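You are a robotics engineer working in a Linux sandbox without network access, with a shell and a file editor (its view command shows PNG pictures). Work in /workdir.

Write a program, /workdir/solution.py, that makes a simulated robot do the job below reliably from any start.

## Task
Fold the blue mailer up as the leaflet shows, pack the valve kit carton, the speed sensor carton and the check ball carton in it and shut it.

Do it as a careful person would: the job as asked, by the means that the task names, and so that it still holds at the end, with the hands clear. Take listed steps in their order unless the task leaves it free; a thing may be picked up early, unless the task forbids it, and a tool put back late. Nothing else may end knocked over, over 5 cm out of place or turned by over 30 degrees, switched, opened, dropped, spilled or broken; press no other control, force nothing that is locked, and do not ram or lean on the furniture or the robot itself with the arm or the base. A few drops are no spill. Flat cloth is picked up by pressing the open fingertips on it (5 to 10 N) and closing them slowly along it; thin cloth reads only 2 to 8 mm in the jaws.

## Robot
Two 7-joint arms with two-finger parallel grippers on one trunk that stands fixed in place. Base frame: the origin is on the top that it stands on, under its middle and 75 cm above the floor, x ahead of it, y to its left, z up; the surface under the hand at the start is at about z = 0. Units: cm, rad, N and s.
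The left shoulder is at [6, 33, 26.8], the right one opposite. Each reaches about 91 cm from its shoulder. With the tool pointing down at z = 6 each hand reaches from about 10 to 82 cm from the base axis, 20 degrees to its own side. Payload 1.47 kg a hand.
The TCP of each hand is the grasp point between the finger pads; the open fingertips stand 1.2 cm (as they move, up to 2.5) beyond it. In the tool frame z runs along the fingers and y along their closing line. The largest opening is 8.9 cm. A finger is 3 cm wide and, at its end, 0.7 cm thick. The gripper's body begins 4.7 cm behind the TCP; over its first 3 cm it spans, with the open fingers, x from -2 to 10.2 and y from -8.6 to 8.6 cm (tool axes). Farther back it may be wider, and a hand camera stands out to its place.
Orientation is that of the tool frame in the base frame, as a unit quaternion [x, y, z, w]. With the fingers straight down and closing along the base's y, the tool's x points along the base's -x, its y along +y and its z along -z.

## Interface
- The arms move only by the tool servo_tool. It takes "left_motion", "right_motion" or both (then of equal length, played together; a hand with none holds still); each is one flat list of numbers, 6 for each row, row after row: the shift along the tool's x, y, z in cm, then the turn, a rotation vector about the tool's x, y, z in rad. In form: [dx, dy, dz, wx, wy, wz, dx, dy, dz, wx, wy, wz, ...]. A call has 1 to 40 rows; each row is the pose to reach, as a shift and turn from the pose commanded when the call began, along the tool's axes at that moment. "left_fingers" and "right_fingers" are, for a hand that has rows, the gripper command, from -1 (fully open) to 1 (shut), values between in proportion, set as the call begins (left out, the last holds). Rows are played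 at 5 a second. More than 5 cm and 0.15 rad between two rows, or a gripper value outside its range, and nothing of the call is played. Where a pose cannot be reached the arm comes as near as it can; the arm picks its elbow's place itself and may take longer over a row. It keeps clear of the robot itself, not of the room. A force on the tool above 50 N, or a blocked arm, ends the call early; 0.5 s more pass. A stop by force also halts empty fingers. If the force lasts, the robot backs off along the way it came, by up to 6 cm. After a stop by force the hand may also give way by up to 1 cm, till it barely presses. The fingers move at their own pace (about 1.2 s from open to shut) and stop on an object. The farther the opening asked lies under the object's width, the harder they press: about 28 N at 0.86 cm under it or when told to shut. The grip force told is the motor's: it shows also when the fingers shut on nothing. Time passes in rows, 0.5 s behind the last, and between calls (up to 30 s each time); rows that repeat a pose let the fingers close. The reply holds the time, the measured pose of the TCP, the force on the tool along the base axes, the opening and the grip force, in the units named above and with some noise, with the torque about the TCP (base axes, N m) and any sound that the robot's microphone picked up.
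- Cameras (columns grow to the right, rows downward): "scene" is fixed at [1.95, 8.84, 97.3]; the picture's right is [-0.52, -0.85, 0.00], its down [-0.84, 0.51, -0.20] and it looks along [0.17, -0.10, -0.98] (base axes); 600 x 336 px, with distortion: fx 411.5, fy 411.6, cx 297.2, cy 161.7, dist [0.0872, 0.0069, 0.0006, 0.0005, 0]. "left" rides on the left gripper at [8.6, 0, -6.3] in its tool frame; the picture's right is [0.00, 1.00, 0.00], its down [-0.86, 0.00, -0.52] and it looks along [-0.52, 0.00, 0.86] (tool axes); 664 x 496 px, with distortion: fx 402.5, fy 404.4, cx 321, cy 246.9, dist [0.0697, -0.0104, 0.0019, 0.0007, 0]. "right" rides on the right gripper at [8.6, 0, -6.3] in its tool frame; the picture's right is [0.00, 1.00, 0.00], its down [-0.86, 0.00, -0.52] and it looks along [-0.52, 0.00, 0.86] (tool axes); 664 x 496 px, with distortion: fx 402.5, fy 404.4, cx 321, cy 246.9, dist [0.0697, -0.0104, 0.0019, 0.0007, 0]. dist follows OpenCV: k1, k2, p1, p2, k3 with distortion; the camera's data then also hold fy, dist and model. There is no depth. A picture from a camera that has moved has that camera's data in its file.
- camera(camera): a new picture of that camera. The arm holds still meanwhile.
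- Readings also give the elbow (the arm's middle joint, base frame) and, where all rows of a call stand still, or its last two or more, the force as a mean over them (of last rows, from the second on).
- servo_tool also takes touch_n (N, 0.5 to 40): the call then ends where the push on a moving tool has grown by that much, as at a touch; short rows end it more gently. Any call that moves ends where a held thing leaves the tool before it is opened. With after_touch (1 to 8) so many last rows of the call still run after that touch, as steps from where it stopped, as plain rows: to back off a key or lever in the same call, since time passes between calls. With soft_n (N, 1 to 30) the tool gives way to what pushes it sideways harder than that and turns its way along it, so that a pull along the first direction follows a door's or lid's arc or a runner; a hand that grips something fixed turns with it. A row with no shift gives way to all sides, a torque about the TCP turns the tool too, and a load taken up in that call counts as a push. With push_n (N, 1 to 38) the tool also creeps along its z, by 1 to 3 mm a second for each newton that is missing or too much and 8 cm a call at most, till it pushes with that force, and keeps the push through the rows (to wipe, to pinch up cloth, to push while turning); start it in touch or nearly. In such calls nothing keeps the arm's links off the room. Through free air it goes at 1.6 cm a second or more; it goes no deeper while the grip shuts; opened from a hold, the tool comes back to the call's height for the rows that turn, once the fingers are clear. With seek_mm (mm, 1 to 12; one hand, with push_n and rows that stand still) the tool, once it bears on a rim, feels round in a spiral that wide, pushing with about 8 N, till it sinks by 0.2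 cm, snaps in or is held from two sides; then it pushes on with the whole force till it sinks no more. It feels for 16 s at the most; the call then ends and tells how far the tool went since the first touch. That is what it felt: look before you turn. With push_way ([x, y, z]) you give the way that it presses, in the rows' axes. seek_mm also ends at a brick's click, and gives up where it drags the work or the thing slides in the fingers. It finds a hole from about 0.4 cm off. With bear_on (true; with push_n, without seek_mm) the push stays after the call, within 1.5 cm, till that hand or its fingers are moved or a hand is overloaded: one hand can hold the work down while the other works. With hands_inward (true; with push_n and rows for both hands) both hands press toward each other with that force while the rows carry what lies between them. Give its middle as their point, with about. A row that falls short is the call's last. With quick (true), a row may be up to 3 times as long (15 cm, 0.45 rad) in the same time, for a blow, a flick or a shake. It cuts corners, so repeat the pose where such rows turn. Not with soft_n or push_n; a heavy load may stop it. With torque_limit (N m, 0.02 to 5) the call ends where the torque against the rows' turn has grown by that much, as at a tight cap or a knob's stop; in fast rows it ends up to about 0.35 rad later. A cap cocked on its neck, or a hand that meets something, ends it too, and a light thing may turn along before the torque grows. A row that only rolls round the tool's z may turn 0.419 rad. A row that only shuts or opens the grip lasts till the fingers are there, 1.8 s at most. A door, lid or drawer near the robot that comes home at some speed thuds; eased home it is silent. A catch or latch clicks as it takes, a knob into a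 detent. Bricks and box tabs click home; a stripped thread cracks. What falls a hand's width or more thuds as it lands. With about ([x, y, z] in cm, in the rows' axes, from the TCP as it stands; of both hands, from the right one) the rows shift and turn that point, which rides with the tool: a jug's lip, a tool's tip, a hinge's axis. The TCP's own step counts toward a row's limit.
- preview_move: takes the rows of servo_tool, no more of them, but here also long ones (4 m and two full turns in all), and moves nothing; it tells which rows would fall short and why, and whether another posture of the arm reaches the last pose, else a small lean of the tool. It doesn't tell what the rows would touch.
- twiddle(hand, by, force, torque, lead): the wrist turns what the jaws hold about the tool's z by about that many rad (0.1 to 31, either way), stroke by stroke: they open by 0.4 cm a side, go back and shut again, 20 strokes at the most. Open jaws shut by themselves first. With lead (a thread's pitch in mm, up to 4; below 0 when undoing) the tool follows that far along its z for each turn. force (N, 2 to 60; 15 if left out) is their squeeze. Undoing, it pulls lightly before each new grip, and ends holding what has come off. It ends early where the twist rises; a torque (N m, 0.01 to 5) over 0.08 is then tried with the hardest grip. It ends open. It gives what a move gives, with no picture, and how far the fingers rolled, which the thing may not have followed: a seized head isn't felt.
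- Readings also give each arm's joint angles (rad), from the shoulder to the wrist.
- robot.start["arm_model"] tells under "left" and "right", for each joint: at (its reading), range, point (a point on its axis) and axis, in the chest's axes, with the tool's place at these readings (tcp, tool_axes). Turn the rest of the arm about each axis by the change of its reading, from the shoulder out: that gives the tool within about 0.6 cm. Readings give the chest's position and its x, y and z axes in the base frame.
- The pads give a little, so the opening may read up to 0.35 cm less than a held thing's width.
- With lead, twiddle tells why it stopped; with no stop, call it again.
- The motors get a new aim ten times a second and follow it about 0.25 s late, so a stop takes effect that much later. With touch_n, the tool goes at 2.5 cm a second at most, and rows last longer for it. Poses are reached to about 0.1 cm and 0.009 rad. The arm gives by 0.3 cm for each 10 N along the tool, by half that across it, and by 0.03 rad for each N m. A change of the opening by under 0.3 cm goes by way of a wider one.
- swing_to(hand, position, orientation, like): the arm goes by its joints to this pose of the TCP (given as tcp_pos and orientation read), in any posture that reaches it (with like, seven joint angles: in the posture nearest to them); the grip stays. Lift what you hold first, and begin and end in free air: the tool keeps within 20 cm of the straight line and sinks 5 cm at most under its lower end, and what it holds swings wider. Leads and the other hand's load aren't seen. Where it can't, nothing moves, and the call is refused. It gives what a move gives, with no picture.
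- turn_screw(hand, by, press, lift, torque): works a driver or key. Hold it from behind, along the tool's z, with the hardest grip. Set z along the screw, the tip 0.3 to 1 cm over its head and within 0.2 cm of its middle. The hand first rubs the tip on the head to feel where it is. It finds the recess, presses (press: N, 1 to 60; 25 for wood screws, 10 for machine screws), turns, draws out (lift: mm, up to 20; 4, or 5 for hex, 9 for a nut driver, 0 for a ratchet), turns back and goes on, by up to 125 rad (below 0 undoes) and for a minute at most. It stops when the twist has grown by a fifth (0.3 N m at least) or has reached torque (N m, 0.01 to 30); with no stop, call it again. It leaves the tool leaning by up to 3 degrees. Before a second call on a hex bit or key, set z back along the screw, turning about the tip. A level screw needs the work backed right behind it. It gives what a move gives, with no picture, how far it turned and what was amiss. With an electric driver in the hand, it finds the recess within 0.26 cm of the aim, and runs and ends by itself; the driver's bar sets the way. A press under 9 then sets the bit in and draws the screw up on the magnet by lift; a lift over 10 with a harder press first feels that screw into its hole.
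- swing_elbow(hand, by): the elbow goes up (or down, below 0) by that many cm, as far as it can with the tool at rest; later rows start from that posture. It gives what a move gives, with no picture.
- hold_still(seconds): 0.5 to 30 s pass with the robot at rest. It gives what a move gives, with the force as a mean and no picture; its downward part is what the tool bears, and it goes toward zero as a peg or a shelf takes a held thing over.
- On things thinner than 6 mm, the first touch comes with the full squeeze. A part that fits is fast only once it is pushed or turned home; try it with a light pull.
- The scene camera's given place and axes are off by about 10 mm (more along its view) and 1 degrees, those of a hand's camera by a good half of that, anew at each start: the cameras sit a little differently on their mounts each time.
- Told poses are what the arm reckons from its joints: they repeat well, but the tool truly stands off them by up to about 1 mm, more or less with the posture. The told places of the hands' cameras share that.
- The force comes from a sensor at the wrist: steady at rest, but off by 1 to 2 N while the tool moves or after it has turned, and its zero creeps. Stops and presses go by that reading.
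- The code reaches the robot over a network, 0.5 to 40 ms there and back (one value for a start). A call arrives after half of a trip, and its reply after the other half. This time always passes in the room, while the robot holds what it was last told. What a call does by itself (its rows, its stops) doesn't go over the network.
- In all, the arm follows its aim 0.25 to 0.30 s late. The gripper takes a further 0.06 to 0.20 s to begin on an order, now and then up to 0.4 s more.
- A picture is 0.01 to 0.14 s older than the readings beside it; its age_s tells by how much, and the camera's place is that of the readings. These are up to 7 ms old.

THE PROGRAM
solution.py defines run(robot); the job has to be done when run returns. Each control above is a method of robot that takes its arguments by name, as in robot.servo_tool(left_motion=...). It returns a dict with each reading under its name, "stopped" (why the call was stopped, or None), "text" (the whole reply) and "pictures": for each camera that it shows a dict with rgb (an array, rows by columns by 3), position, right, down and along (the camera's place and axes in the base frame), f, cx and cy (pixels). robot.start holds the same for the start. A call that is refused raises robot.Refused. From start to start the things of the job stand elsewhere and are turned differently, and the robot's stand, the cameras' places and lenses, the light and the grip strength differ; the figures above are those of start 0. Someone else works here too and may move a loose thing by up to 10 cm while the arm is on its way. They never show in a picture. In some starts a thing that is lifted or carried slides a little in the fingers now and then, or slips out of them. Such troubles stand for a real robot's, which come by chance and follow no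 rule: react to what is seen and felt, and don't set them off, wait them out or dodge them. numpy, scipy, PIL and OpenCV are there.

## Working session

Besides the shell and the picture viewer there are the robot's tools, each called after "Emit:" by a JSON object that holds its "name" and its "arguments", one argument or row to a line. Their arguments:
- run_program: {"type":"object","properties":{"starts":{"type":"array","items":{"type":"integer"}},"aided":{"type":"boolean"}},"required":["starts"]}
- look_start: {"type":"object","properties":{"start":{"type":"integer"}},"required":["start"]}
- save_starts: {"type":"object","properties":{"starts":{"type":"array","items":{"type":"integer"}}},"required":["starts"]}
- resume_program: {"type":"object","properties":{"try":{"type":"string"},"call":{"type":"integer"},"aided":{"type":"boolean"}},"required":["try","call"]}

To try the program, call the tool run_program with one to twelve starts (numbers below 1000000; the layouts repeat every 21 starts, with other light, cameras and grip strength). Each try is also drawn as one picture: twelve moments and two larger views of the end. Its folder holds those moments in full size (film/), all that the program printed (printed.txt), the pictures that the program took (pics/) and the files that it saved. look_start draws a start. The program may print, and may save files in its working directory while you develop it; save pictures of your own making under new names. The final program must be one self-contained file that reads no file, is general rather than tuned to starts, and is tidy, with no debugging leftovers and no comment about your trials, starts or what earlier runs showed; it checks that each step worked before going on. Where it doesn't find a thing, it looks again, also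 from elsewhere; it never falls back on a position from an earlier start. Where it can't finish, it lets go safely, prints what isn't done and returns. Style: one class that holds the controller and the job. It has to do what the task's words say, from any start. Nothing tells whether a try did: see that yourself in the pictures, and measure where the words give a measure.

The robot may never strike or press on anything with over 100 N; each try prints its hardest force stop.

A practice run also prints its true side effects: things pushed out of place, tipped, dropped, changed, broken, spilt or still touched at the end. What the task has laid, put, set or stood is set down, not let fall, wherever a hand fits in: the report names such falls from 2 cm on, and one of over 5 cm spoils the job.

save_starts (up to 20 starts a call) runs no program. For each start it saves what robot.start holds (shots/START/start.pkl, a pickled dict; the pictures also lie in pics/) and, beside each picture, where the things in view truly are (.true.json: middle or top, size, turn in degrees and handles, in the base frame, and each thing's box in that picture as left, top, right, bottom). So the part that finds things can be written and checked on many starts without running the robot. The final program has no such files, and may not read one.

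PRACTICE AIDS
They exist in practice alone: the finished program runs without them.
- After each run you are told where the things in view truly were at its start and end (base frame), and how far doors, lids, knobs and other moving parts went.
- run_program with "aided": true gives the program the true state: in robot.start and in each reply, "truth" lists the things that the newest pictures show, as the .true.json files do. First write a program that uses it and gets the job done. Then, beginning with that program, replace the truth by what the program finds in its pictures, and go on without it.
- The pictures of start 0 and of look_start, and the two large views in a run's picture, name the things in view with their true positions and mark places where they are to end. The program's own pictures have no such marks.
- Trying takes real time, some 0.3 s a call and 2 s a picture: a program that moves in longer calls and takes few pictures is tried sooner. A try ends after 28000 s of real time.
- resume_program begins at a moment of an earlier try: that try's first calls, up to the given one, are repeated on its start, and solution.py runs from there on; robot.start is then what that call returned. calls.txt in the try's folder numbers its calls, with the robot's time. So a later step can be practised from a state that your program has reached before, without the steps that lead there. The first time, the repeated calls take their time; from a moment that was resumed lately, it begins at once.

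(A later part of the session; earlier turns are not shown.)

```bash
cd /workdir && dev/b && mkdir -p bak/109 && cp src/*.py bak/109/ && awk 'length>120' solution.py | wc -l && sed -n 1,418p src/e_fold.py
```

```text
0
    # ---------------------------------------------------------------- the flat blank

    def survey(self):
        """Find the blank and the cartons, from as many places as it takes."""
        for hand in self.outermost_first():
            self.settle_posture(hand)
        views, found = [], False
        for x, y, z, camera in SURVEY * 2:
            self.travel_both({hand: (vec(x, y * s, z), tool(camera * s)) for hand, s in SIDE.items()}, gap=0)
            views += [self.picture(hand) for hand in SIDE]
            if len(views) > 2:
                found = found or self.calibrate(views[-4:])
                if found and self.note_cartons(views, LEVEL if len(views) < 12 else ASLANT) == set(CARTONS):
                    return
        raise RuntimeError('the mailer or a carton is not to be found')

    def clear_table(self):
        for _ in range(7):
            if not self.in_the_way():
                return
            self.park(self.in_the_way()[0])
        raise RuntimeError('a carton stays in the way')

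    def carry_blank(self, x, y):
        """Slide the blank, held by its flap's two edges between the hands, to where its end can be worked on."""
        def both(v, z):
            return {hand: self.at((24.2, s * v, z), SIDEWAYS[hand]) for hand, s in SIDE.items()}

        def move(v, z, step):
            self.play({hand: self.path(hand, [pose], step) for hand, pose in both(v, z).items()})

        self.travel_both({hand: (point - (4, 0, 0), axes) for hand, (point, axes) in both(13, 17).items()}, gap=0)
        if not self.locate([self.picture(hand) for hand in SIDE], {}):
            raise RuntimeError('the blank is not to be found')
        move(10.6, 6, 3)
        move(10.6, .6, 2)
        for hand in SIDE:
            self.by(hand, 0, 0, -1.2, step=.08, touch_n=2)
            self.lift(hand, .13)
        self.play({hand: self.path(hand, [self.moved(hand, (0, -1.55 * s, 0))], .3) for hand, s in SIDE.items()})
        grips = {hand: self.local(self.aim[hand][0]) for hand in SIDE}
        paths = {hand: [] for hand in SIDE}
        start = vec(self.state['x'], self.state['y'], self.state['yaw'])
        drawn_back = vec(min(x, start[0]), *start[1:])
        for a, b in ((start, drawn_back), (drawn_back, vec(x, y, 0))):
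            for place in np.linspace(a, b, int(np.linalg.norm((b - a) * (1, 1, .5)) + 2))[1:]:
                frame = turn(0, 0, place[2])
                for hand in SIDE:
                    paths[hand].append((vec(*place[:2], 0) + frame @ grips[hand], frame @ SIDEWAYS[hand]))
        try:
            self.play(paths)
        except RuntimeError as trouble:
            print(f'The blank was not slid all the way: {trouble}')
        left, right = self.aim['left'][0], self.aim['right'][0]
        yaw = bearing(*(left - right)[:2]) - 90
        centre = (left + right)[:2] / 2 - 24.2 * vec(*polar(yaw))
        self.state.update(x=centre[0], y=centre[1], yaw=yaw)
        move(10.4, .4, 1)
        move(12, 14, 3)

    def lay_out_blank(self):
        """Bring the blank to its working place and calibrate the cameras on it there."""
        for _ in range(3):
            self.clear_table()
            self.carry_blank(8, 5)
            views = []
            for x, z, camera in ((24, 17, -150), (28, 20, 0), (24, 19, 90)):
                self.travel_both({hand: (vec(x, 5 + 13 * s, z), tool(camera * s)) for hand, s in SIDE.items()})
                views += [self.picture(hand) for hand in SIDE]
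            if not self.calibrate(views) and not self.locate(views[-2:], {}):
                self.survey()
            self.note_cartons(views)
            off = vec(self.state['x'] - 8, self.state['y'] - 5, self.state['yaw'])
            if all(abs(off) < (1.2, 2.5, 5)):
                self.clear_table()
                return
        raise RuntimeError('the blank could not be brought to its working place')

    def raise_flap(self):
        """Lift the flap by its edge with the left hand's outer pad: a flat flap first part of the way, after
        which it stays up enough to get under it. Returns whether the edge stayed on the pad."""
        axes, length, flat = tool(90, 2.5, 0), 5.6, self.state['flap'] < 6
        self.go('left', *(self.at((28.4, 4.2, z), axes, WIDE, 1) for z in (8, .9)), gap=WIDE)
        self.lift('left', -1.5, step=.15, touch_n=2)
        if flat:
            self.push('left', 9, (-1, 0, 0), 6)
        else:
            self.by('left', -.8, 0, 0)
        (start, turned), frame = self.aim['left'], self.frame()[1]

        def pad(u, z):
            return start + frame @ vec(u, 0, z), turned

        def edge(angle, rest, press):
            (c, s), (c0, s0) = polar(angle), polar(rest)
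            return pad((length - press) * c - length * c0, max(0, (length - press) * min(s, .84) - length * s0))

        if flat:
            angles = (1.5, 3, *range(5, 24, 2), 26, 29, 32, 36)
            self.go('left', *(edge(angle, 0, np.interp(angle, (0, 4, 36), (0, .22, .5))) for angle in angles))
            if self.load('left') < 4:
                return False
            self.go('left', pad(-.2, 3.3), pad(1, 3.3), pad(1, 1.5), pad(1, .4), step=3)
        self.go('left', pad(.4, .05), *(edge(angle, 7, .4) for angle in (7, 9, 12, 16, 20, 25, *range(30, 90, 6), 88)))
        return True

    def take_flap(self):
        """Raise the flap while the right hand holds the lid down, and pinch it upright."""
        for _ in range(6):
            for hand, point in (('right', (15.5, -9, 14)), ('left', (21, 12, 14))):
                self.travel(hand, self.at(point, SIDEWAYS[hand]))
                self.unwind(hand)
            self.look('left', creases={'flap': (0, 60)})
            self.hold_down('right', (15.5, -2.6), tool(-90, 23, -90), 8, 26, .4)
            held = self.raise_flap()
            if held:
                self.trace('left', [(17.86, 4.2, 3), (17.86, 4.2, 2.5)], SIDEWAYS['left'], WIDE)
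                closing = [(22.2 - gap / 2, 4.2, 1.3) for gap in (8, 6.5, 5, 3.5, 2, .5, 0)]
                self.trace('left', closing, SIDEWAYS['left'], gap=0)
                held = self.pinch('left', high=.9)
            self.go('right', self.moved('right', (0, 0, 1.5)), self.moved('right', (0, -3, 6)))
            if held:
                self.state['flap'] = 89.
                return
            self.grip('left', WIDE)
            self.lift('left', 9)
            self.state['flap'] = 10.
        raise RuntimeError('the flap could not be lifted')

    def swing_lid(self, angles, base_angles=None):
        """Swing the flap in the left hand about the back wall's crease; with base_angles the base rises too."""
        v = self.local(self.aim['left'][0])[1] if not self.state['back'] else self.flap_grip
        self.flap_grip, poses = v, []
        for angle, base in zip(angles, base_angles or itertools.repeat(0)):
            axes = tool(90, np.interp(angle + base, (70, 115), (0, 15)), 180)
            u, z = 10.8 * vec(*polar(base)) + 16.85 * vec(*polar(angle + base))
            poses.append(self.at(vec(u - 5.4, v, z + HALF_CARD) - 1.15 * axes[:, 2], axes))
        self.go('left', *poses)
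        self.state.update(back=angle - 1, lid=2., flap=88 - angle)

    def break_creases(self):
        """With the flap in hand, bend the back wall's crease, and the front wall's by lifting the base off it."""
        def bend_back_wall(angles):
            self.hold_down('right', (3, -20.3), tool(-90, 12, 0), 0, 15)
            self.swing_lid(angles)
            self.lift('right', 6)

        if self.gap('left') > 1:
            raise RuntimeError('the flap is no longer in hand')
        right = SIDEWAYS['right']
        self.slide('left', 16, 4)
        self.look('right', (8, -12, 15), right)
        bend_back_wall([*range(5, 96, 5), *range(90, 44, -7)])
        self.slide('left', 25, 0)
        self.look('right', (-3, -16, 15), right)
        self.hold_down('right', (-8.4, -6), right, 0, 15)
        for bases in ([*range(5, 61, 5), *range(55, 29, -5)], range(25, -1, -5)):
            self.swing_lid([48 - base / 3 for base in bases], bases)
            if bases[-1]:
                self.lift('right', 8)
        self.state['front'] = 26.
        self.look('right', (-3, -16, 15), right, {'front': (0, 40)})
        if self.state['front'] < 14:
            raise RuntimeError('the front wall stays flat')
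        self.slide('left', 24.6, 1)
        self.look('right')
        bend_back_wall([*range(55, 134, 6), *range(126, 59, -6)])
        self.slide('left', 23.6, 2, 12)     # turned, so that the right arm need not fold up to hold it
        self.hold_side_panel()
        self.grip('left', 4, 3)
        self.lift('left', 7)
        self.state.update(back=56., flap=5., lid=1.)

    # ---------------------------------------------------------------- the tray

    def hold_side_panel(self):
        """Hold the blank down with the right hand's fingers far apart, so that it cannot turn."""
        if not self.holder:
            self.look('right', (-3, -16, 15), SIDEWAYS['right'])
            self.hold_down('right', (0, -20.3), SIDEWAYS['right'], 8, 26)

    def fold_front_wall(self):
        """Plough the front wall up and far over, so that it springs back to upright."""
        def wall(angle):
            (c, s), radius = polar(angle), np.interp(angle, (60, 100), (6.4, 5.8))
            height = min(radius * s - HALF_CARD * c, 6.4 * s - np.interp(angle, (50, 80, 110), (1.7, 1.2, 0)))
            return -6.9 - radius * c - HALF_CARD * s, -5, HALF_CARD + max(height, .5)

        axes = tool(0)
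        self.hold_side_panel()
        self.trace('left', [(4, 10, 26), (-2, 15, 19)], SIDEWAYS['left'], step=3, gap=0)
        self.look('left', creases={'front': (10, 90), 'back': (40, 70)})
        for _ in range(3):
            self.go('left', self.at((-10, 3, 21), tool(45)), self.at((-12, -5, 16), axes), step=3)
            self.trace('left', [(-13.9, -5, 8), (-13.9, -5, wall(20)[2])], axes, step=3)
            self.trace('left', map(wall, range(20, 138, 6)), axes)
            self.trace('left', map(wall, np.arange(138, 175, 1.2)), axes, touch_n=33)
            self.by('left', -.6, 0, 1.6)
            self.trace('left', [*map(wall, range(130, 79, -10)), (-9, -5, 12)], axes)
            self.state.update({'front': 89., 'left front ear': -27., 'right front ear': -27.})
            self.go('left', self.at((-7, 4, 19), tool(45)), step=3)
            self.look('left', (-2, 15, 19), SIDEWAYS['left'],
                      {'front': (20, 100), 'left front ear': (-50, 0), 'right front ear': (-50, 0)})
            if self.state['front'] > 74:
                return
        raise RuntimeError('the front wall does not stay up')

    def fold_back_wall(self):
        """Push lid and back wall far over, so that the wall springs back to upright."""
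        def wall(angle, radius, lean):
            c, s = polar(angle)
            point = 6.1 + radius * c + HALF_CARD * s, -5, HALF_CARD + radius * s - HALF_CARD * c
            return self.at(point, tool(90, lean, 0))

        self.hold_side_panel()
        for tries_left in (2, 1, 0):
            self.trace('left', [(3, 10, 25), (20.3, -5, 25), (20.3, -5, 16.5)], tool(90, 5, 0), step=3, gap=0)
            self.go('left', wall(54, 20.5, 10), wall(68, 19, 15), wall(85, 18, 15), wall(100, 17, 15),
                    wall(115, 16, 10), wall(130, 15, 5), wall(130, 10, 5), wall(130, 5.8, 5), wall(137, 5.8, 0))
            self.go('left', *(wall(angle, 5.8, 0) for angle in np.arange(138, 175, 1.2)), touch_n=33)
            self.by('left', .6, 0, 1.6)
            self.go('left', wall(132, 5.8, 5), wall(130, 15, 10), wall(115, 16, 15), wall(100, 17, 15),
                    wall(80, 18, 15), self.at((10, 1, 26), tool(90, 10, 0)), self.at((2, 14, 26), SIDEWAYS['left']))
            self.state.update({'back': 83., 'front': 85., 'left back ear': -13., 'right back ear': -13.})
            self.look('left', (-1, 17, 19), SIDEWAYS['left'],
                      {'back': (50, 100), 'left back ear': (-40, 0), 'right back ear': (-40, 0)})
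            if self.state['back'] > 72 and (self.state['lid'] < 8 or not tries_left):
                self.lift('right', 11)
                return
        raise RuntimeError('the back wall does not stay up')

    def take_front_wall(self, hand):
        """Pinch the front wall near the hand's own end, to hold and move the mailer by."""
        s, opening = SIDE[hand], 3.5 if self.packed else 4.5
        for _ in range(3):
            self.look(hand, (-3, 13 * s, 15), SIDEWAYS[hand])
            self.trace(hand, [(-5.7, 6.3 * s, 11), (-5.7, 6.3 * s, 7.5)], SIDEWAYS[hand], gap=opening, step=3)
            if self.trace(hand, [(-5.45, 6.3 * s, 2.5)], SIDEWAYS[hand], step=.5, touch_n=6):
                self.lift(hand, .4)
            if self.tip_height(hand) < 4.5 and self.pinch(hand):
                self.state['front'] = 90.
                return
            self.let_go(hand)
        raise RuntimeError('the front wall could not be gripped')

    def let_go(self, hand, outwards=0.):
        self.grip(hand, 3, 3)
        self.by(hand, -outwards, 0, 9)

    def fold_ear(self, hand, end, far):
        """Sweep an ear inwards with the shut fingers, to the angle far. end is 1 at the back, -1 at the front."""
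        s = SIDE[hand]
        axes, height = (tool(90 * s, 34, 108 * s), 2.6) if end > 0 else (SIDEWAYS[hand], 3.2)

        def corner(u, v, z, axes=axes):
            return self.at(vec(u * end, v * s, z) + 1.5 * axes[:, 0], axes)

        def ear(angle):
            (c, n), radius = polar(angle), np.interp(angle, (0, 60, 110), (3.2, 3.6, 4.2))
            u = 5.4 - radius * n + HALF_CARD * c + .7 * np.clip(2 * c, -1, 1)
            return corner(u, 9 + radius * c + HALF_CARD * n, height)

        if end > 0:
            way_in = [corner(8, 19, 10, SIDEWAYS[hand]), corner(10.5, 16, 5, tool(90 * s, 17, 85 * s)),
                      corner(10.5, 14, 3, tool(90 * s, 34, 95 * s))]
            way_out = [corner(1.5, 15, 5, tool(90 * s, 30, 85 * s)), corner(0, 18, 7, tool(90 * s, 15, 70 * s))]
        else:
            way_in, way_out = [corner(10.5, 11.6, 9)], [corner(1.5, 17, 9)]
        self.go(hand, *way_in, corner(10.5, 11.6, height), gap=0, step=3)
        self.go(hand, *map(ear, (*range(0, far, 10), far)), step=1)
        self.go(hand, ear(110), ear(90), corner(1.5, 13, 3.5), *way_out)

    def fold_ears(self, hand):
        """Fold the two ears on the hand's side while the other hand holds the front wall."""
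        s, holder = SIDE[hand], OTHER[hand]
        if hand == 'right':
            self.let_go(hand)
        self.trace(hand, [(-2, 20 * s, 15)], SIDEWAYS[hand], step=3, gap=0)
        self.take_front_wall(holder)
        self.slide(holder, 25, -5 * s)
        self.look(hand, (-1, 17 * s, 14), SIDEWAYS[hand])
        for end, name, far in ((1, hand + ' back ear', 156), (-1, hand + ' front ear', 152)):
            for more in (0, 4, 8):
                self.fold_ear(hand, end, far + more)
                self.state[name] = 76.
                self.look(hand, (-1, 15 * s, 14), SIDEWAYS[hand], {name: (20, 100)})
                if self.state[name] > 68:
                    break
            else:
                raise RuntimeError(f'the {name} does not stay folded')

    def raise_side(self, hand):
        """Roll the mailer, which the other hand grips, over the hand's side wall, so that this stands off the table."""
        s, holder = SIDE[hand], OTHER[hand]
        self.trace(hand, [(0, 19 * s, 18)], self.frame()[1].T @ self.aim[hand][1], step=3)
        self.travel(hand, (vec(26, 47 * s, 34), SIDEWAYS[hand]))
        self.slide(holder, 29, -5 * s)
        self.pivot(holder, (0, 9.3 * s, 0), (-s, 0, 0), [*range(4, 65, 4), *range(60, -1, -4)])
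        self.state[hand + ' outer'] = 23.

    def side_pose(self, hand, out, z, gap):
        """The pose with the pad of the finger nearer to the middle at this distance out from it."""
        return self.at((0, SIDE[hand] * (out + gap / 2), z), FORWARD, gap)

    def look_at_side(self, hand, creases):
        self.travel(hand, self.at((-1, 19 * SIDE[hand], 17), FORWARD))
        self.look(hand, creases={hand + ' outer': (0, 60), **creases})
        if self.state[hand + ' outer'] < 9:
            raise RuntimeError(f'the {hand} side wall stays flat')

    def plough_side(self, hand):
        """Raise the whole side panel to upright with the back of the inner finger."""
        def panel(angle):
            c, s = polar(angle)
            height = 13 * s - np.interp(angle, (30, 70), (1.5, 1.2))
            return self.side_pose(hand, 10 + 13 * c + HALF_CARD * s, max(.6, height), 5.8)

        rest = self.state[hand + ' outer']
        out, z = 13 * vec(*polar(rest)) + (10, -1.3)
        z = max(z, .6)
        self.go(hand, self.side_pose(hand, out + 1.5, z + 6, 5.8), self.side_pose(hand, out + 1.5, z, 5.8), gap=5.8)
        angles = *np.arange(rest + 3, 90, 5), 90
        self.go(hand, self.side_pose(hand, out + .2, z, 5.8), *map(panel, angles), step=1)
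        self.state.update({hand + ' outer': 88., hand + ' strip': 6., hand + ' inner': 6.})

    def tuck_side(self, hand):
        """Fold the inner wall over the ears and down, squeeze it home and press its tabs into their slots."""
        def at(out, z, gap=5.8):
            return self.side_pose(hand, out, z, gap)

        def over(angle):
            (c, s), (c2, s2) = polar(angle), polar(angle / 2)
            return at(10 - .68 * s2 - 4.6 * s + HALF_CARD * c, 6.5 + .68 * c2 + 4.6 * c + HALF_CARD * s)

        self.go(hand, *map(over, range(10, 91, 10)))
        self.go(hand, at(4.6, 6), at(4.4, 5.3), at(4.3, 4.5), step=.5)
        self.go(hand, at(5.05, 4.5, 4.3), gap=4.3)
        self.heard = ''
        for presses in (((0, 10), (0, 20)), ((2.2, 22), (-2.2, 22)), ((0, 28),)):
            self.grip(hand, 4.3, 2)
            self.go(hand, at(5.2, 2.6, 4.3), at(6, 1.5, 4.3), at(6.85, 1.2, 4.3), step=.5)
            self.go(hand, at(8.5, 1.2, 1), gap=0)
            self.pinch(hand)
            self.grip(hand, 3)
            self.go(hand, at(7.5, 8, 3))
            self.grip(hand, 0, 3)
            for u, force in presses:
                self.trace(hand, [(u, 8.9 * SIDE[hand], 7.4)], FORWARD)
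                self.lift(hand, -1.8, step=.2, touch_n=force)
                self.lift(hand, 1.5)
                if self.heard.count('click') > 1:
                    angles = {'outer': 90., 'strip': 82., 'inner': 98., 'front ear': 90., 'back ear': 90.}
                    self.state.update({f'{hand} {name}': angle for name, angle in angles.items()})
                    self.locked.update(f'{hand} {name}' for name in angles)
                    return
            self.go(hand, at(5.6, 8.5, 4.3), gap=4.3)
            self.grip(hand, 4.3, 2)
            self.go(hand, at(5.6, 5, 4.3), step=.5)
        raise RuntimeError(f'the tabs of the {hand} side wall did not click home')

    def fold_first_side(self):
        """The right side. Its inner wall only fits between front and back wall if both stand just short of upright."""
        if self.gap('left') > 1:
            self.take_front_wall('left')
        self.raise_side('right')
        self.grip('left', 2.5, 3)       # a new grip lets the mailer settle flat
        self.lift('left', .1)
        self.pinch('left')
        self.look_at_side('right', {'back': (60, 92)})
        front = np.clip(self.state['back'] - .5, 70, 74.7)
        self.pivot('left', (-5.4, 0, HALF_CARD), (0, -1, 0), np.linspace(0, 90 - front, 6)[1:])
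        self.let_go('left', 1.5)
        self.state['front'] = front
        self.trace('left', [(-1, 16, 17)], SIDEWAYS['left'], step=3)
        self.travel('left', self.at((0, 16, 17), FORWARD))
        self.look('left', (-2, 9, 14), FORWARD)
        self.trace('left', [(.05, 9, 9), (.05, 9, 1.9)], FORWARD, gap=5)
        if not self.pinch('left', high=.8):
            raise RuntimeError('the left ears could not be gripped')
        self.look('right')
        self.plough_side('right')
        # Pressed down, the two ears in the left hand pull their walls upright.
        height = self.tip_height('left') - 5 * np.radians(87.5 - front)
        for _ in range(2):      # the arm gives under the load
            self.lift('left', height - self.tip_height('left'), step=.15)
        self.state.update({'front': 87., 'back': 85., 'left front ear': 88., 'left back ear': 88.})
        self.locate([self.picture(hand) for hand in SIDE], {'front': (70, 92)})
        if self.state['front'] < 80:
            self.state['right outer'] = 35.
            raise RuntimeError('the front wall did not come upright')
        self.tuck_side('right')

    def take_side_wall(self, hand, height):
        """Pinch a finished side wall, to hold and move the mailer by."""
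        for _ in range(3):
            self.go(hand, self.side_pose(hand, 7, 9, 4), gap=4)
            if not self.go(hand, self.side_pose(hand, 7, height, 4), step=.5, touch_n=8) and self.pinch(hand, .7, 1.25):
                return
            self.let_go(hand)
            self.look(hand, (-2, 9 * SIDE[hand], 14), FORWARD)
        raise RuntimeError(f'the {hand} side wall could not be gripped')

    def fold_second_side(self):
        """The left side, with the right hand holding the finished wall."""
        self.take_side_wall('right', 3)
        self.let_go('left')
        if 'left inner' not in self.locked:
            self.state.update({'left front ear': 78., 'left back ear': 74.})
            self.raise_side('left')
            self.look_at_side('left', {})
            self.plough_side('left')
            self.tuck_side('left')
        self.go('left', self.at((0, 12, 13), FORWARD), self.at((1, 24, 18), tool(180)), step=3)
        self.slide('right', 25, 0)
        self.let_go('right')
        self.look('right', (-2, -2, 14), PACKING)
        self.go('right', self.at((-2, -14, 14), PACKING), self.at((1.5, -22, 17), tool(180)), step=3)
```

```bash
cd /workdir && dev/b && md5sum solution.py && grep -n -i -E "truth|open\(|pickle|debug|TODO|start [0-9]|trial|earlier" solution.py
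```

```text
72184a1518d75ea664cd25f39485c346  solution.py
```

Emit:
{"name": "run_program", "arguments": {
  "starts": [171,172,173,174,175,176,177,178,179,180,181,182]
}}

```text
start 171: the program ran to its end; ended at 791 s after 387 calls; force stops 0; side effects: none; picture: runs/110_start171/film.png
truly, at the start (base frame, cm): blue mailer middle [7.4, -16.5, 0.2], turned -98.0 degrees; valve kit carton middle [37.7, 21.1, 0.9], turned 109.0 degrees; blue mailer inside top [7.8, -16.5, 0.3], turned -98.0 degrees; speed sensor carton middle [24.8, -39.0, 0.9], turned -95.0 degrees; check ball carton middle [12.5, -48.0, 0.8], turned 12.0 degrees; leaflet middle [50.1, -7.0, 13.3], turned -93.0 degrees; blue mailer left lid wing middle [25.7, -8.5, 0.2], turned to 0.0 degrees (shut 90.0, open 0.0); blue mailer tuck flap middle [32.1, -20.1, 0.2], turned to 0.0 degrees (shut 90.0, open 0.0)
truly, at the end (base frame, cm): blue mailer left wall top middle [24.9, 9.6, 6.5], turned to 81.1 degrees (shut 90.0, open 0.0); blue mailer left lid wing middle [25.0, 8.6, 3.9], turned to 95.3 degrees (shut 90.0, open 0.0); blue mailer lid middle [24.8, 0.6, 6.2], turned to 91.3 degrees (shut 90.0, open 0.0); blue mailer left inner wall middle [24.9, 9.3, 3.5], turned to 98.2 degrees (shut 90.0, open 0.0); blue mailer left front ear middle [21.8, 9.7, 3.2], turned to 89.5 degrees (shut 90.0, open 0.0); blue mailer left outer wall middle [24.9, 10.0, 3.3], turned to 89.6 degrees (shut 90.0, open 0.0); blue mailer right wall top middle [24.6, -8.4, 6.5], turned to 81.5 degrees (shut 90.0, open 0.0); blue mailer front wall middle [19.3, 0.7, 3.3], turned to 89.1 degrees (shut 90.0, open 0.0); blue mailer tuck flap middle [19.6, 0.7, 3.2], turned to 88.3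 degrees (shut 90.0, open 0.0); blue mailer right outer wall middle [24.6, -8.7, 3.3], turned to 89.6 degrees (shut 90.0, open 0.0); blue mailer right lid wing middle [24.8, -7.3, 3.9], turned to 96.5 degrees (shut 90.0, open 0.0); blue mailer right inner wall middle [24.7, -8.0, 3.5], turned to 97.8 degrees (shut 90.0, open 0.0); blue mailer back wall middle [30.1, 0.5, 3.3], turned to 91.2 degrees (shut 90.0, open 0.0); blue mailer right front ear middle [21.6, -8.3, 3.2], turned to 89.5 degrees (shut 90.0, open 0.0); leaflet middle [50.1, -7.0, 13.3], turned -93.0 degrees
truly, parts that move: blue mailer left lid wing turns from 90 (shut) to 0 (open) degrees: 0 at the start, -0.1 to 172 on the way, 95.3 at the end; blue mailer tuck flap turns from 90 (shut) to 0 (open) degrees: 0 at the start, -0.1 to 113.3 on the way, 88.3 at the end; blue mailer lid turns from 90 (shut) to 0 (open) degrees: 0 at the start, -0.9 to 91.3 on the way, 91.3 at the end; blue mailer back wall turns from 90 (shut) to 0 (open) degrees: -0 at the start, -0 to 148.1 on the way, 91.2 at the end; blue mailer left back ear turns from 90 (shut) to 0 (open) degrees: 0 at the start, -28.5 to 146.7 on the way, 89.5 at the end; blue mailer right outer wall turns from 90 (shut) to 0 (open) degrees: 0 at the start, -0.1 to 90.4 on the way, 89.6 at the end; blue mailer right inner wall turns from 90 (shut) to 0 (open) degrees: -0 at the start, -0 to 110.3 on the way, 97.8 at the end; blue mailer left outer wall turns from 90 (shut) to 0 (open) degrees: 0 at the start, 0 to 90.4 on the way, 89.6 at the end

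start 172: the program ran to its end; ended at 803 s after 373 calls; force stops 0; side effects: none; picture: runs/110_start172/film.png
truly, at the start (base frame, cm): blue mailer middle [11.3, 15.6, 0.2], turned -97.0 degrees; valve kit carton middle [24.6, 45.2, 0.9], turned 72.0 degrees; blue mailer inside top [11.7, 15.5, 0.3], turned -97.0 degrees; speed sensor carton middle [13.0, -15.2, 0.9], turned -73.0 degrees; check ball carton middle [28.3, -10.8, 0.8], turned 61.0 degrees; leaflet middle [51.6, 21.7, 13.3], turned -91.0 degrees; blue mailer tuck flap middle [36.1, 12.6, 0.2], turned to 0.0 degrees (shut 90.0, open 0.0); blue mailer lid middle [28.1, 13.5, 0.2], turned to 0.0 degrees (shut 90.0, open 0.0); blue mailer right lid wing middle [26.9, 3.1, 0.2], turned to 0.0 degrees (shut 90.0, open 0.0); blue mailer left lid wing middle [29.4, 24.0, 0.2], turned to 0.0 degrees (shut 90.0, open 0.0); blue mailer back wall middle [19.8, 14.5, 0.2], turned to -0.0 degrees (shut 90.0, open 0.0); blue mailer right back ear middle [18.3, 3.3, 0.2], turned to -0.0 degrees (shut 90.0, open 0.0); blue mailer left back ear middle [21.0, 25.9, 0.2], turned to -0.0 degrees (shut 90.0, open 0.0)
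truly, at the end (base frame, cm): blue mailer left wall top middle [25.2, 9.5, 6.5], turned to 81.2 degrees (shut 90.0, open 0.0); blue mailer left lid wing middle [25.3, 8.5, 3.9], turned to 94.5 degrees (shut 90.0, open 0.0); blue mailer lid middle [25.0, 0.5, 6.2], turned to 91.3 degrees (shut 90.0, open 0.0); blue mailer left inner wall middle [25.2, 9.1, 3.5], turned to 98.1 degrees (shut 90.0, open 0.0); blue mailer left front ear middle [22.2, 9.6, 3.2], turned to 89.5 degrees (shut 90.0, open 0.0); blue mailer left outer wall middle [25.2, 9.9, 3.3], turned to 89.6 degrees (shut 90.0, open 0.0); blue mailer right wall top middle [24.7, -8.5, 6.5], turned to 82.3 degrees (shut 90.0, open 0.0); blue mailer front wall middle [19.5, 0.7, 3.3], turned to 89.1 degrees (shut 90.0, open 0.0); blue mailer tuck flap middle [19.8, 0.7, 3.2], turned to 88.3 degrees (shut 90.0, open 0.0); blue mailer right outer wall middle [24.7, -8.8, 3.3], turned to 89.6 degrees (shut 90.0, open 0.0); blue mailer right lid wing middle [24.8, -7.4, 3.9], turned to 96.4 degrees (shut 90.0, open 0.0); blue mailer back wall middle [30.3, 0.4, 3.3], turned to 91.2 degrees (shut 90.0, open 0.0); blue mailer right inner wall middle [24.7, -8.1, 3.4], turned to 97.0 degrees (shut 90.0, open 0.0); blue mailer right front ear middle [21.6, -8.4, 3.2], turned to 89.5 degrees (shut 90.0, open 0.0); leaflet middle [51.6, 21.7, 13.3], turned -91.0 degrees
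truly, parts that move: blue mailer tuck flap turns from 90 (shut) to 0 (open) degrees: 0 at the start, 0 to 114.3 on the way, 88.3 at the end; blue mailer lid turns from 90 (shut) to 0 (open) degrees: 0 at the start, -1.3 to 91.3 on the way, 91.3 at the end; blue mailer right lid wing turns from 90 (shut) to 0 (open) degrees: 0 at the start, 0 to 172 on the way, 96.4 at the end; blue mailer left lid wing turns from 90 (shut) to 0 (open) degrees: 0 at the start, 0 to 172 on the way, 94.5 at the end; blue mailer back wall turns from 90 (shut) to 0 (open) degrees: -0 at the start, -0 to 148.5 on the way, 91.2 at the end; blue mailer right back ear turns from 90 (shut) to 0 (open) degrees: -0 at the start, -30 to 146.2 on the way, 89.5 at the end; blue mailer left back ear turns from 90 (shut) to 0 (open) degrees: -0 at the start, -30 to 146.1 on the way, 89.5 at the end; blue mailer left outer wall turns from 90 (shut) to 0 (open) degrees: 0 at the start, 0 to 90.3 on the way, 89.6 at the end

start 173: the program ran to its end; ended at 804 s after 378 calls; force stops 0; side effects: none; picture: runs/110_start173/film.png
truly, at the start (base frame, cm): blue mailer middle [12.0, 14.6, 0.2], turned -98.0 degrees; valve kit carton middle [31.0, 44.3, 0.9], turned 118.0 degrees; blue mailer inside top [12.4, 14.5, 0.3], turned -98.0 degrees; speed sensor carton middle [25.7, -13.6, 0.9], turned -97.0 degrees; check ball carton middle [8.6, -13.8, 0.8], turned -161.0 degrees; leaflet middle [50.5, 15.9, 13.3], turned -83.0 degrees; blue mailer tuck flap middle [36.8, 11.1, 0.2], turned to 0.0 degrees (shut 90.0, open 0.0); blue mailer right lid wing middle [27.4, 1.8, 0.2], turned to 0.0 degrees (shut 90.0, open 0.0); blue mailer lid middle [28.8, 12.2, 0.2],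 turned to 0.0 degrees (shut 90.0, open 0.0); blue mailer left lid wing middle [30.3, 22.7, 0.2], turned to 0.0 degrees (shut 90.0, open 0.0); blue mailer right back ear middle [18.8, 2.2, 0.2], turned to -0.0 degrees (shut 90.0, open 0.0); blue mailer back wall middle [20.5, 13.4, 0.2], turned to -0.0 degrees (shut 90.0, open 0.0); blue mailer left back ear middle [21.9, 24.7, 0.2], turned to -0.0 degrees (shut 90.0, open 0.0); blue mailer left inner wall middle [14.7, 33.8, 0.2], turned to -0.0 degrees (shut 90.0, open 0.0); blue mailer right outer wall middle [10.3, 2.2, 0.2], turned to 0.0 degrees (shut 90.0, open 0.0); blue mailer left wall top middle [14.2, 30.4, 0.2], turned to -0.0 degrees (shut 90.0, open 0.0)
truly, at the end (base frame, cm): blue mailer left wall top middle [25.0, 9.5, 6.5], turned to 80.9 degrees (shut 90.0, open 0.0); blue mailer left lid wing middle [25.0, 8.5, 3.9], turned to 94.3 degrees (shut 90.0, open 0.0); blue mailer lid middle [24.8, 0.5, 6.2], turned to 91.3 degrees (shut 90.0, open 0.0); blue mailer left inner wall middle [25.0, 9.1, 3.5], turned to 98.4 degrees (shut 90.0, open 0.0); blue mailer left front ear middle [21.9, 9.6, 3.2], turned to 89.5 degrees (shut 90.0, open 0.0); blue mailer left outer wall middle [25.0, 9.8, 3.3], turned to 89.6 degrees (shut 90.0, open 0.0); blue mailer right wall top middle [24.5, -8.5, 6.5], turned to 81.3 degrees (shut 90.0, open 0.0); blue mailer front wall middle [19.3, 0.6, 3.3], turned to 89.1 degrees (shut 90.0, open 0.0); blue mailer tuck flap middle [19.6, 0.6, 3.2], turned to 88.3 degrees (shut 90.0, open 0.0); blue mailer right outer wall middle [24.5, -8.9, 3.3], turned to 89.6 degrees (shut 90.0, open 0.0); blue mailer right lid wing middle [24.6, -7.4, 3.9], turned to 97.8 degrees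 (shut 90.0, open 0.0); blue mailer right inner wall middle [24.5, -8.2, 3.5], turned to 97.9 degrees (shut 90.0, open 0.0); blue mailer back wall middle [30.1, 0.3, 3.3], turned to 91.2 degrees (shut 90.0, open 0.0); blue mailer right front ear middle [21.4, -8.5, 3.2], turned to 89.5 degrees (shut 90.0, open 0.0); leaflet middle [50.5, 15.9, 13.3], turned -83.0 degrees
truly, parts that move: blue mailer tuck flap turns from 90 (shut) to 0 (open) degrees: 0 at the start, 0 to 113.9 on the way, 88.3 at the end; blue mailer right lid wing turns from 90 (shut) to 0 (open) degrees: 0 at the start, 0 to 172 on the way, 97.8 at the end; blue mailer lid turns from 90 (shut) to 0 (open) degrees: 0 at the start, -0.8 to 91.3 on the way, 91.3 at the end; blue mailer left lid wing turns from 90 (shut) to 0 (open) degrees: 0 at the start, 0 to 172 on the way, 94.3 at the end; blue mailer right back ear turns from 90 (shut) to 0 (open) degrees: -0 at the start, -28.8 to 145.8 on the way, 89.5 at the end; blue mailer back wall turns from 90 (shut) to 0 (open) degrees: -0 at the start, -0.1 to 148.2 on the way, 91.2 at the end; blue mailer left back ear turns from 90 (shut) to 0 (open) degrees: -0 at the start, -28.8 to 147.6 on the way, 89.5 at the end; blue mailer left inner wall turns from 90 (shut) to 0 (open) degrees: -0 at the start, -0 to 110.2 on the way, 98.4 at the end

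start 174: the program ran to its end; ended at 785 s after 370 calls; force stops 0; side effects: none; picture: runs/110_start174/film.png
truly, at the start (base frame, cm): blue mailer middle [6.3, 16.8, 0.2], turned -80.0 degrees; valve kit carton middle [35.0, 42.3, 0.9], turned -87.0 degrees; blue mailer inside top [6.7, 16.9, 0.3], turned -80.0 degrees; speed sensor carton middle [15.9, -14.0, 0.9], turned -92.0 degrees; check ball carton middle [37.2, -18.1, 0.8], turned 159.0 degrees; leaflet middle [51.7, 25.2, 13.3], turned -94.0 degrees; blue mailer right lid wing middle [24.8, 9.3, 0.2], turned to 0.0 degrees (shut 90.0, open 0.0); blue mailer tuck flap middle [30.9, 21.1, 0.2], turned to 0.0 degrees (shut 90.0, open 0.0); blue mailer lid middle [23.0, 19.7, 0.2], turned to 0.0 degrees (shut 90.0, open 0.0); blue mailer right back ear middle [16.5, 7.0, 0.2], turned to -0.0 degrees (shut 90.0, open 0.0); blue mailer left lid wing middle [21.2, 30.1, 0.2], turned to 0.0 degrees (shut 90.0, open 0.0); blue mailer back wall middle [14.8, 18.3, 0.2], turned to -0.0 degrees (shut 90.0, open 0.0); blue mailer right wall top middle [9.0, 1.1, 0.2], turned to -0.0 degrees (shut 90.0, open 0.0); blue mailer right inner wall middle [9.6, -2.3, 0.2], turned to -0.0 degrees (shut 90.0, open 0.0); blue mailer right outer wall middle [8.4, 4.5, 0.2], turned to 0.0 degrees (shut 90.0, open 0.0)
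truly, at the end (base frame, cm): blue mailer middle [24.5, 0.5, 0.2], turned -91.0 degrees; blue mailer left wall top middle [24.7, 9.5, 6.5], turned to 81.0 degrees (shut 90.0, open 0.0); blue mailer left lid wing middle [24.8, 8.6, 3.9], turned to 93.9 degrees (shut 90.0, open 0.0); blue mailer lid middle [24.5, 0.5, 6.2], turned to 91.3 degrees (shut 90.0, open 0.0); blue mailer left inner wall middle [24.7, 9.2, 3.5], turned to 98.3 degrees (shut 90.0, open 0.0); blue mailer left outer wall middle [24.7, 9.9, 3.3], turned to 89.6 degrees (shut 90.0, open 0.0); blue mailer right wall top middle [24.3, -8.5, 6.5], turned to 82.6 degrees (shut 90.0, open 0.0); blue mailer front wall middle [19.1, 0.6, 3.3], turned to 89.1 degrees (shut 90.0, open 0.0); blue mailer tuck flap middle [19.4, 0.6, 3.2], turned to 88.3 degrees (shut 90.0, open 0.0); blue mailer right outer wall middle [24.3, -8.8, 3.3], turned to 89.6 degrees (shut 90.0, open 0.0); blue mailer back wall middle [29.9, 0.4, 3.3], turned to 91.2 degrees (shut 90.0, open 0.0); blue mailer right lid wing middle [24.5, -7.4, 3.9], turned to 96.1 degrees (shut 90.0, open 0.0); blue mailer right inner wall middle [24.4, -8.1, 3.4], turned to 96.7 degrees (shut 90.0, open 0.0); blue mailer right front ear middle [21.3, -8.4, 3.2], turned to 89.5 degrees (shut 90.0, open 0.0); leaflet middle [51.7, 25.2, 13.3], turned -94.0 degrees
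truly, parts that move: blue mailer right lid wing turns from 90 (shut) to 0 (open) degrees: 0 at the start, 0 to 172 on the way, 96.1 at the end; blue mailer tuck flap turns from 90 (shut) to 0 (open) degrees: 0 at the start, -0.1 to 113.1 on the way, 88.3 at the end; blue mailer lid turns from 90 (shut) to 0 (open) degrees: 0 at the start, -0.5 to 91.3 on the way, 91.3 at the end; blue mailer right back ear turns from 90 (shut) to 0 (open) degrees: -0 at the start, -29.9 to 147.9 on the way, 89.5 at the end; blue mailer left lid wing turns from 90 (shut) to 0 (open) degrees: 0 at the start, -0.2 to 172 on the way, 93.9 at the end; blue mailer back wall turns from 90 (shut) to 0 (open) degrees: -0 at the start, -0.1 to 148.5 on the way, 91.2 at the end; blue mailer right wall top turns from 90 (shut) to 0 (open) degrees: -0 at the start, -0.3 to 98.2 on the way, 82.6 at the end; blue mailer right inner wall turns from 90 (shut) to 0 (open) degrees: -0 at the start, -0 to 109.7 on the way, 96.7 at the end

start 175: the program ran to its end; ended at 823 s after 392 calls; force stops 0; side effects: none; picture: runs/110_start175/film.png
truly, at the start (base frame, cm): blue mailer middle [9.5, 15.9, 0.2], turned -95.0 degrees; blue mailer inside top [9.9, 15.9, 0.3], turned -95.0 degrees; check ball carton middle [1.0, -13.1, 0.8], turned -116.0 degrees; leaflet middle [50.9, 19.8, 13.3], turned -95.0 degrees; blue mailer tuck flap middle [34.4, 13.7, 0.2], turned to 0.0 degrees (shut 90.0, open 0.0); blue mailer lid middle [26.4, 14.4, 0.2], turned to 0.0 degrees (shut 90.0, open 0.0); blue mailer right lid wing middle [25.4, 3.9, 0.2], turned to 0.0 degrees (shut 90.0, open 0.0); blue mailer left lid wing middle [27.3, 24.9, 0.2], turned to 0.0 degrees (shut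 90.0, open 0.0); blue mailer back wall middle [18.0, 15.1, 0.2], turned to -0.0 degrees (shut 90.0, open 0.0); blue mailer right back ear middle [16.9, 3.8, 0.2], turned to -0.0 degrees (shut 90.0, open 0.0); blue mailer left back ear middle [18.9, 26.5, 0.2], turned to -0.0 degrees (shut 90.0, open 0.0); blue mailer left inner wall middle [11.2, 35.2, 0.2], turned to -0.0 degrees (shut 90.0, open 0.0)
truly, at the end (base frame, cm): blue mailer left wall top middle [24.9, 9.6, 6.5], turned to 81.5 degrees (shut 90.0, open 0.0); blue mailer left lid wing middle [25.0, 8.6, 3.9], turned to 94.6 degrees (shut 90.0, open 0.0); blue mailer lid middle [24.7, 0.6, 6.2], turned to 91.3 degrees (shut 90.0, open 0.0); blue mailer left inner wall middle [24.9, 9.2, 3.5], turned to 97.8 degrees (shut 90.0, open 0.0); blue mailer left front ear middle [21.8, 9.6, 3.2], turned to 89.5 degrees (shut 90.0, open 0.0); blue mailer left outer wall middle [24.9, 9.9, 3.3], turned to 89.6 degrees (shut 90.0, open 0.0); blue mailer right wall top middle [24.5, -8.4, 6.5], turned to 81.9 degrees (shut 90.0, open 0.0); blue mailer front wall middle [19.3, 0.7, 3.3], turned to 89.1 degrees (shut 90.0, open 0.0); blue mailer tuck flap middle [19.6, 0.7, 3.2], turned to 88.3 degrees (shut 90.0, open 0.0); blue mailer right outer wall middle [24.5, -8.8, 3.3], turned to 89.6 degrees (shut 90.0, open 0.0); blue mailer right lid wing middle [24.7, -7.4, 3.9], turned to 96.8 degrees (shut 90.0, open 0.0); blue mailer right inner wall middle [24.5, -8.1, 3.5], turned to 97.4 degrees (shut 90.0, open 0.0); blue mailer back wall middle [30.0, 0.5, 3.3], turned to 91.2 degrees (shut 90.0, open 0.0); blue mailer right front ear middle [21.5, -8.4, 3.2], turned to 89.5 degrees (shut 90.0, open 0.0); leaflet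 middle [50.9, 19.8, 13.3], turned -95.0 degrees
truly, parts that move: blue mailer tuck flap turns from 90 (shut) to 0 (open) degrees: 0 at the start, 0 to 113.6 on the way, 88.3 at the end; blue mailer lid turns from 90 (shut) to 0 (open) degrees: 0 at the start, -0.7 to 91.3 on the way, 91.3 at the end; blue mailer right lid wing turns from 90 (shut) to 0 (open) degrees: 0 at the start, 0 to 172 on the way, 96.8 at the end; blue mailer left lid wing turns from 90 (shut) to 0 (open) degrees: 0 at the start, 0 to 172 on the way, 94.6 at the end; blue mailer back wall turns from 90 (shut) to 0 (open) degrees: -0 at the start, -0.1 to 148.2 on the way, 91.2 at the end; blue mailer right back ear turns from 90 (shut) to 0 (open) degrees: -0 at the start, -28.8 to 145.4 on the way, 89.5 at the end; blue mailer left back ear turns from 90 (shut) to 0 (open) degrees: -0 at the start, -28.8 to 147.2 on the way, 89.5 at the end; blue mailer left inner wall turns from 90 (shut) to 0 (open) degrees: -0 at the start, -0 to 109.9 on the way, 97.8 at the end

start 176: the program ran to its end; ended at 846 s after 408 calls; force stops 0; side effects: none; picture: runs/110_start176/film.png
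truly, at the start (base frame, cm): blue mailer middle [5.9, -16.9, 0.2], turned -78.0 degrees; valve kit carton middle [25.3, 8.0, 0.9], turned 21.0 degrees; blue mailer inside top [6.3, -16.9, 0.3], turned -78.0 degrees; speed sensor carton middle [18.5, -43.2, 0.9], turned 104.0 degrees; check ball carton middle [28.2, -38.7, 0.8], turned -108.0 degrees; leaflet middle [49.6, -12.9, 13.3], turned -96.0 degrees; blue mailer tuck flap middle [30.4, -11.9, 0.2], turned to 0.0 degrees (shut 90.0, open 0.0); blue mailer left lid wing middle [20.4, -3.2, 0.2], turned to 0.0 degrees (shut 90.0, open 0.0); blue mailer lid middle [22.5, -13.5, 0.2], turned to 0.0 degrees (shut 90.0, open 0.0); blue mailer right lid wing middle [24.6, -23.8, 0.2], turned to 0.0 degrees (shut 90.0, open 0.0); blue mailer left back ear middle [11.8, -4.1, 0.2], turned to -0.0 degrees (shut 90.0, open 0.0); blue mailer back wall middle [14.3, -15.2, 0.2], turned to -0.0 degrees (shut 90.0, open 0.0); blue mailer right back ear middle [16.4, -26.4, 0.2], turned to -0.0 degrees (shut 90.0, open 0.0)
truly, at the end (base frame, cm): blue mailer left wall top middle [25.0, 9.5, 6.5], turned to 81.7 degrees (shut 90.0, open 0.0); blue mailer left lid wing middle [25.1, 8.5, 3.9], turned to 94.3 degrees (shut 90.0, open 0.0); blue mailer lid middle [24.8, 0.5, 6.2], turned to 91.3 degrees (shut 90.0, open 0.0); blue mailer left inner wall middle [25.0, 9.1, 3.5], turned to 97.5 degrees (shut 90.0, open 0.0); blue mailer left outer wall middle [25.0, 9.8, 3.3], turned to 89.6 degrees (shut 90.0, open 0.0); blue mailer right wall top middle [24.4, -8.5, 6.5], turned to 81.9 degrees (shut 90.0, open 0.0); blue mailer front wall middle [19.3, 0.7, 3.3], turned to 89.1 degrees (shut 90.0, open 0.0); blue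 mailer tuck flap middle [19.6, 0.7, 3.2], turned to 88.3 degrees (shut 90.0, open 0.0); blue mailer right outer wall middle [24.4, -8.8, 3.3], turned to 89.6 degrees (shut 90.0, open 0.0); blue mailer right lid wing middle [24.6, -7.4, 3.9], turned to 96.2 degrees (shut 90.0, open 0.0); blue mailer right inner wall middle [24.4, -8.1, 3.5], turned to 97.4 degrees (shut 90.0, open 0.0); blue mailer back wall middle [30.1, 0.3, 3.3], turned to 91.2 degrees (shut 90.0, open 0.0); blue mailer right front ear middle [21.4, -8.4, 3.2], turned to 89.5 degrees (shut 90.0, open 0.0); leaflet middle [49.7, -12.8, 13.3], turned -95.0 degrees
truly, parts that move: blue mailer tuck flap turns from 90 (shut) to 0 (open) degrees: 0 at the start, 0 to 115.1 on the way, 88.3 at the end; blue mailer left lid wing turns from 90 (shut) to 0 (open) degrees: 0 at the start, 0 to 172 on the way, 94.3 at the end; blue mailer lid turns from 90 (shut) to 0 (open) degrees: 0 at the start, -0.9 to 91.3 on the way, 91.3 at the end; blue mailer right lid wing turns from 90 (shut) to 0 (open) degrees: 0 at the start, -0.2 to 172 on the way, 96.2 at the end; blue mailer left back ear turns from 90 (shut) to 0 (open) degrees: -0 at the start, -31.8 to 146.5 on the way, 89.5 at the end; blue mailer back wall turns from 90 (shut) to 0 (open) degrees: -0 at the start, -0 to 148.7 on the way, 91.2 at the end; blue mailer right back ear turns from 90 (shut) to 0 (open) degrees: -0 at the start, -31.8 to 147.7 on the way, 89.5 at the end; blue mailer right outer wall turns from 90 (shut) to 0 (open) degrees: 0 at the start, -0.5 to 90.4 on the way, 89.6 at the end

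start 177: the program ran to its end; ended at 757 s after 361 calls; force stops 0; side effects: none; picture: runs/110_start177/film.png
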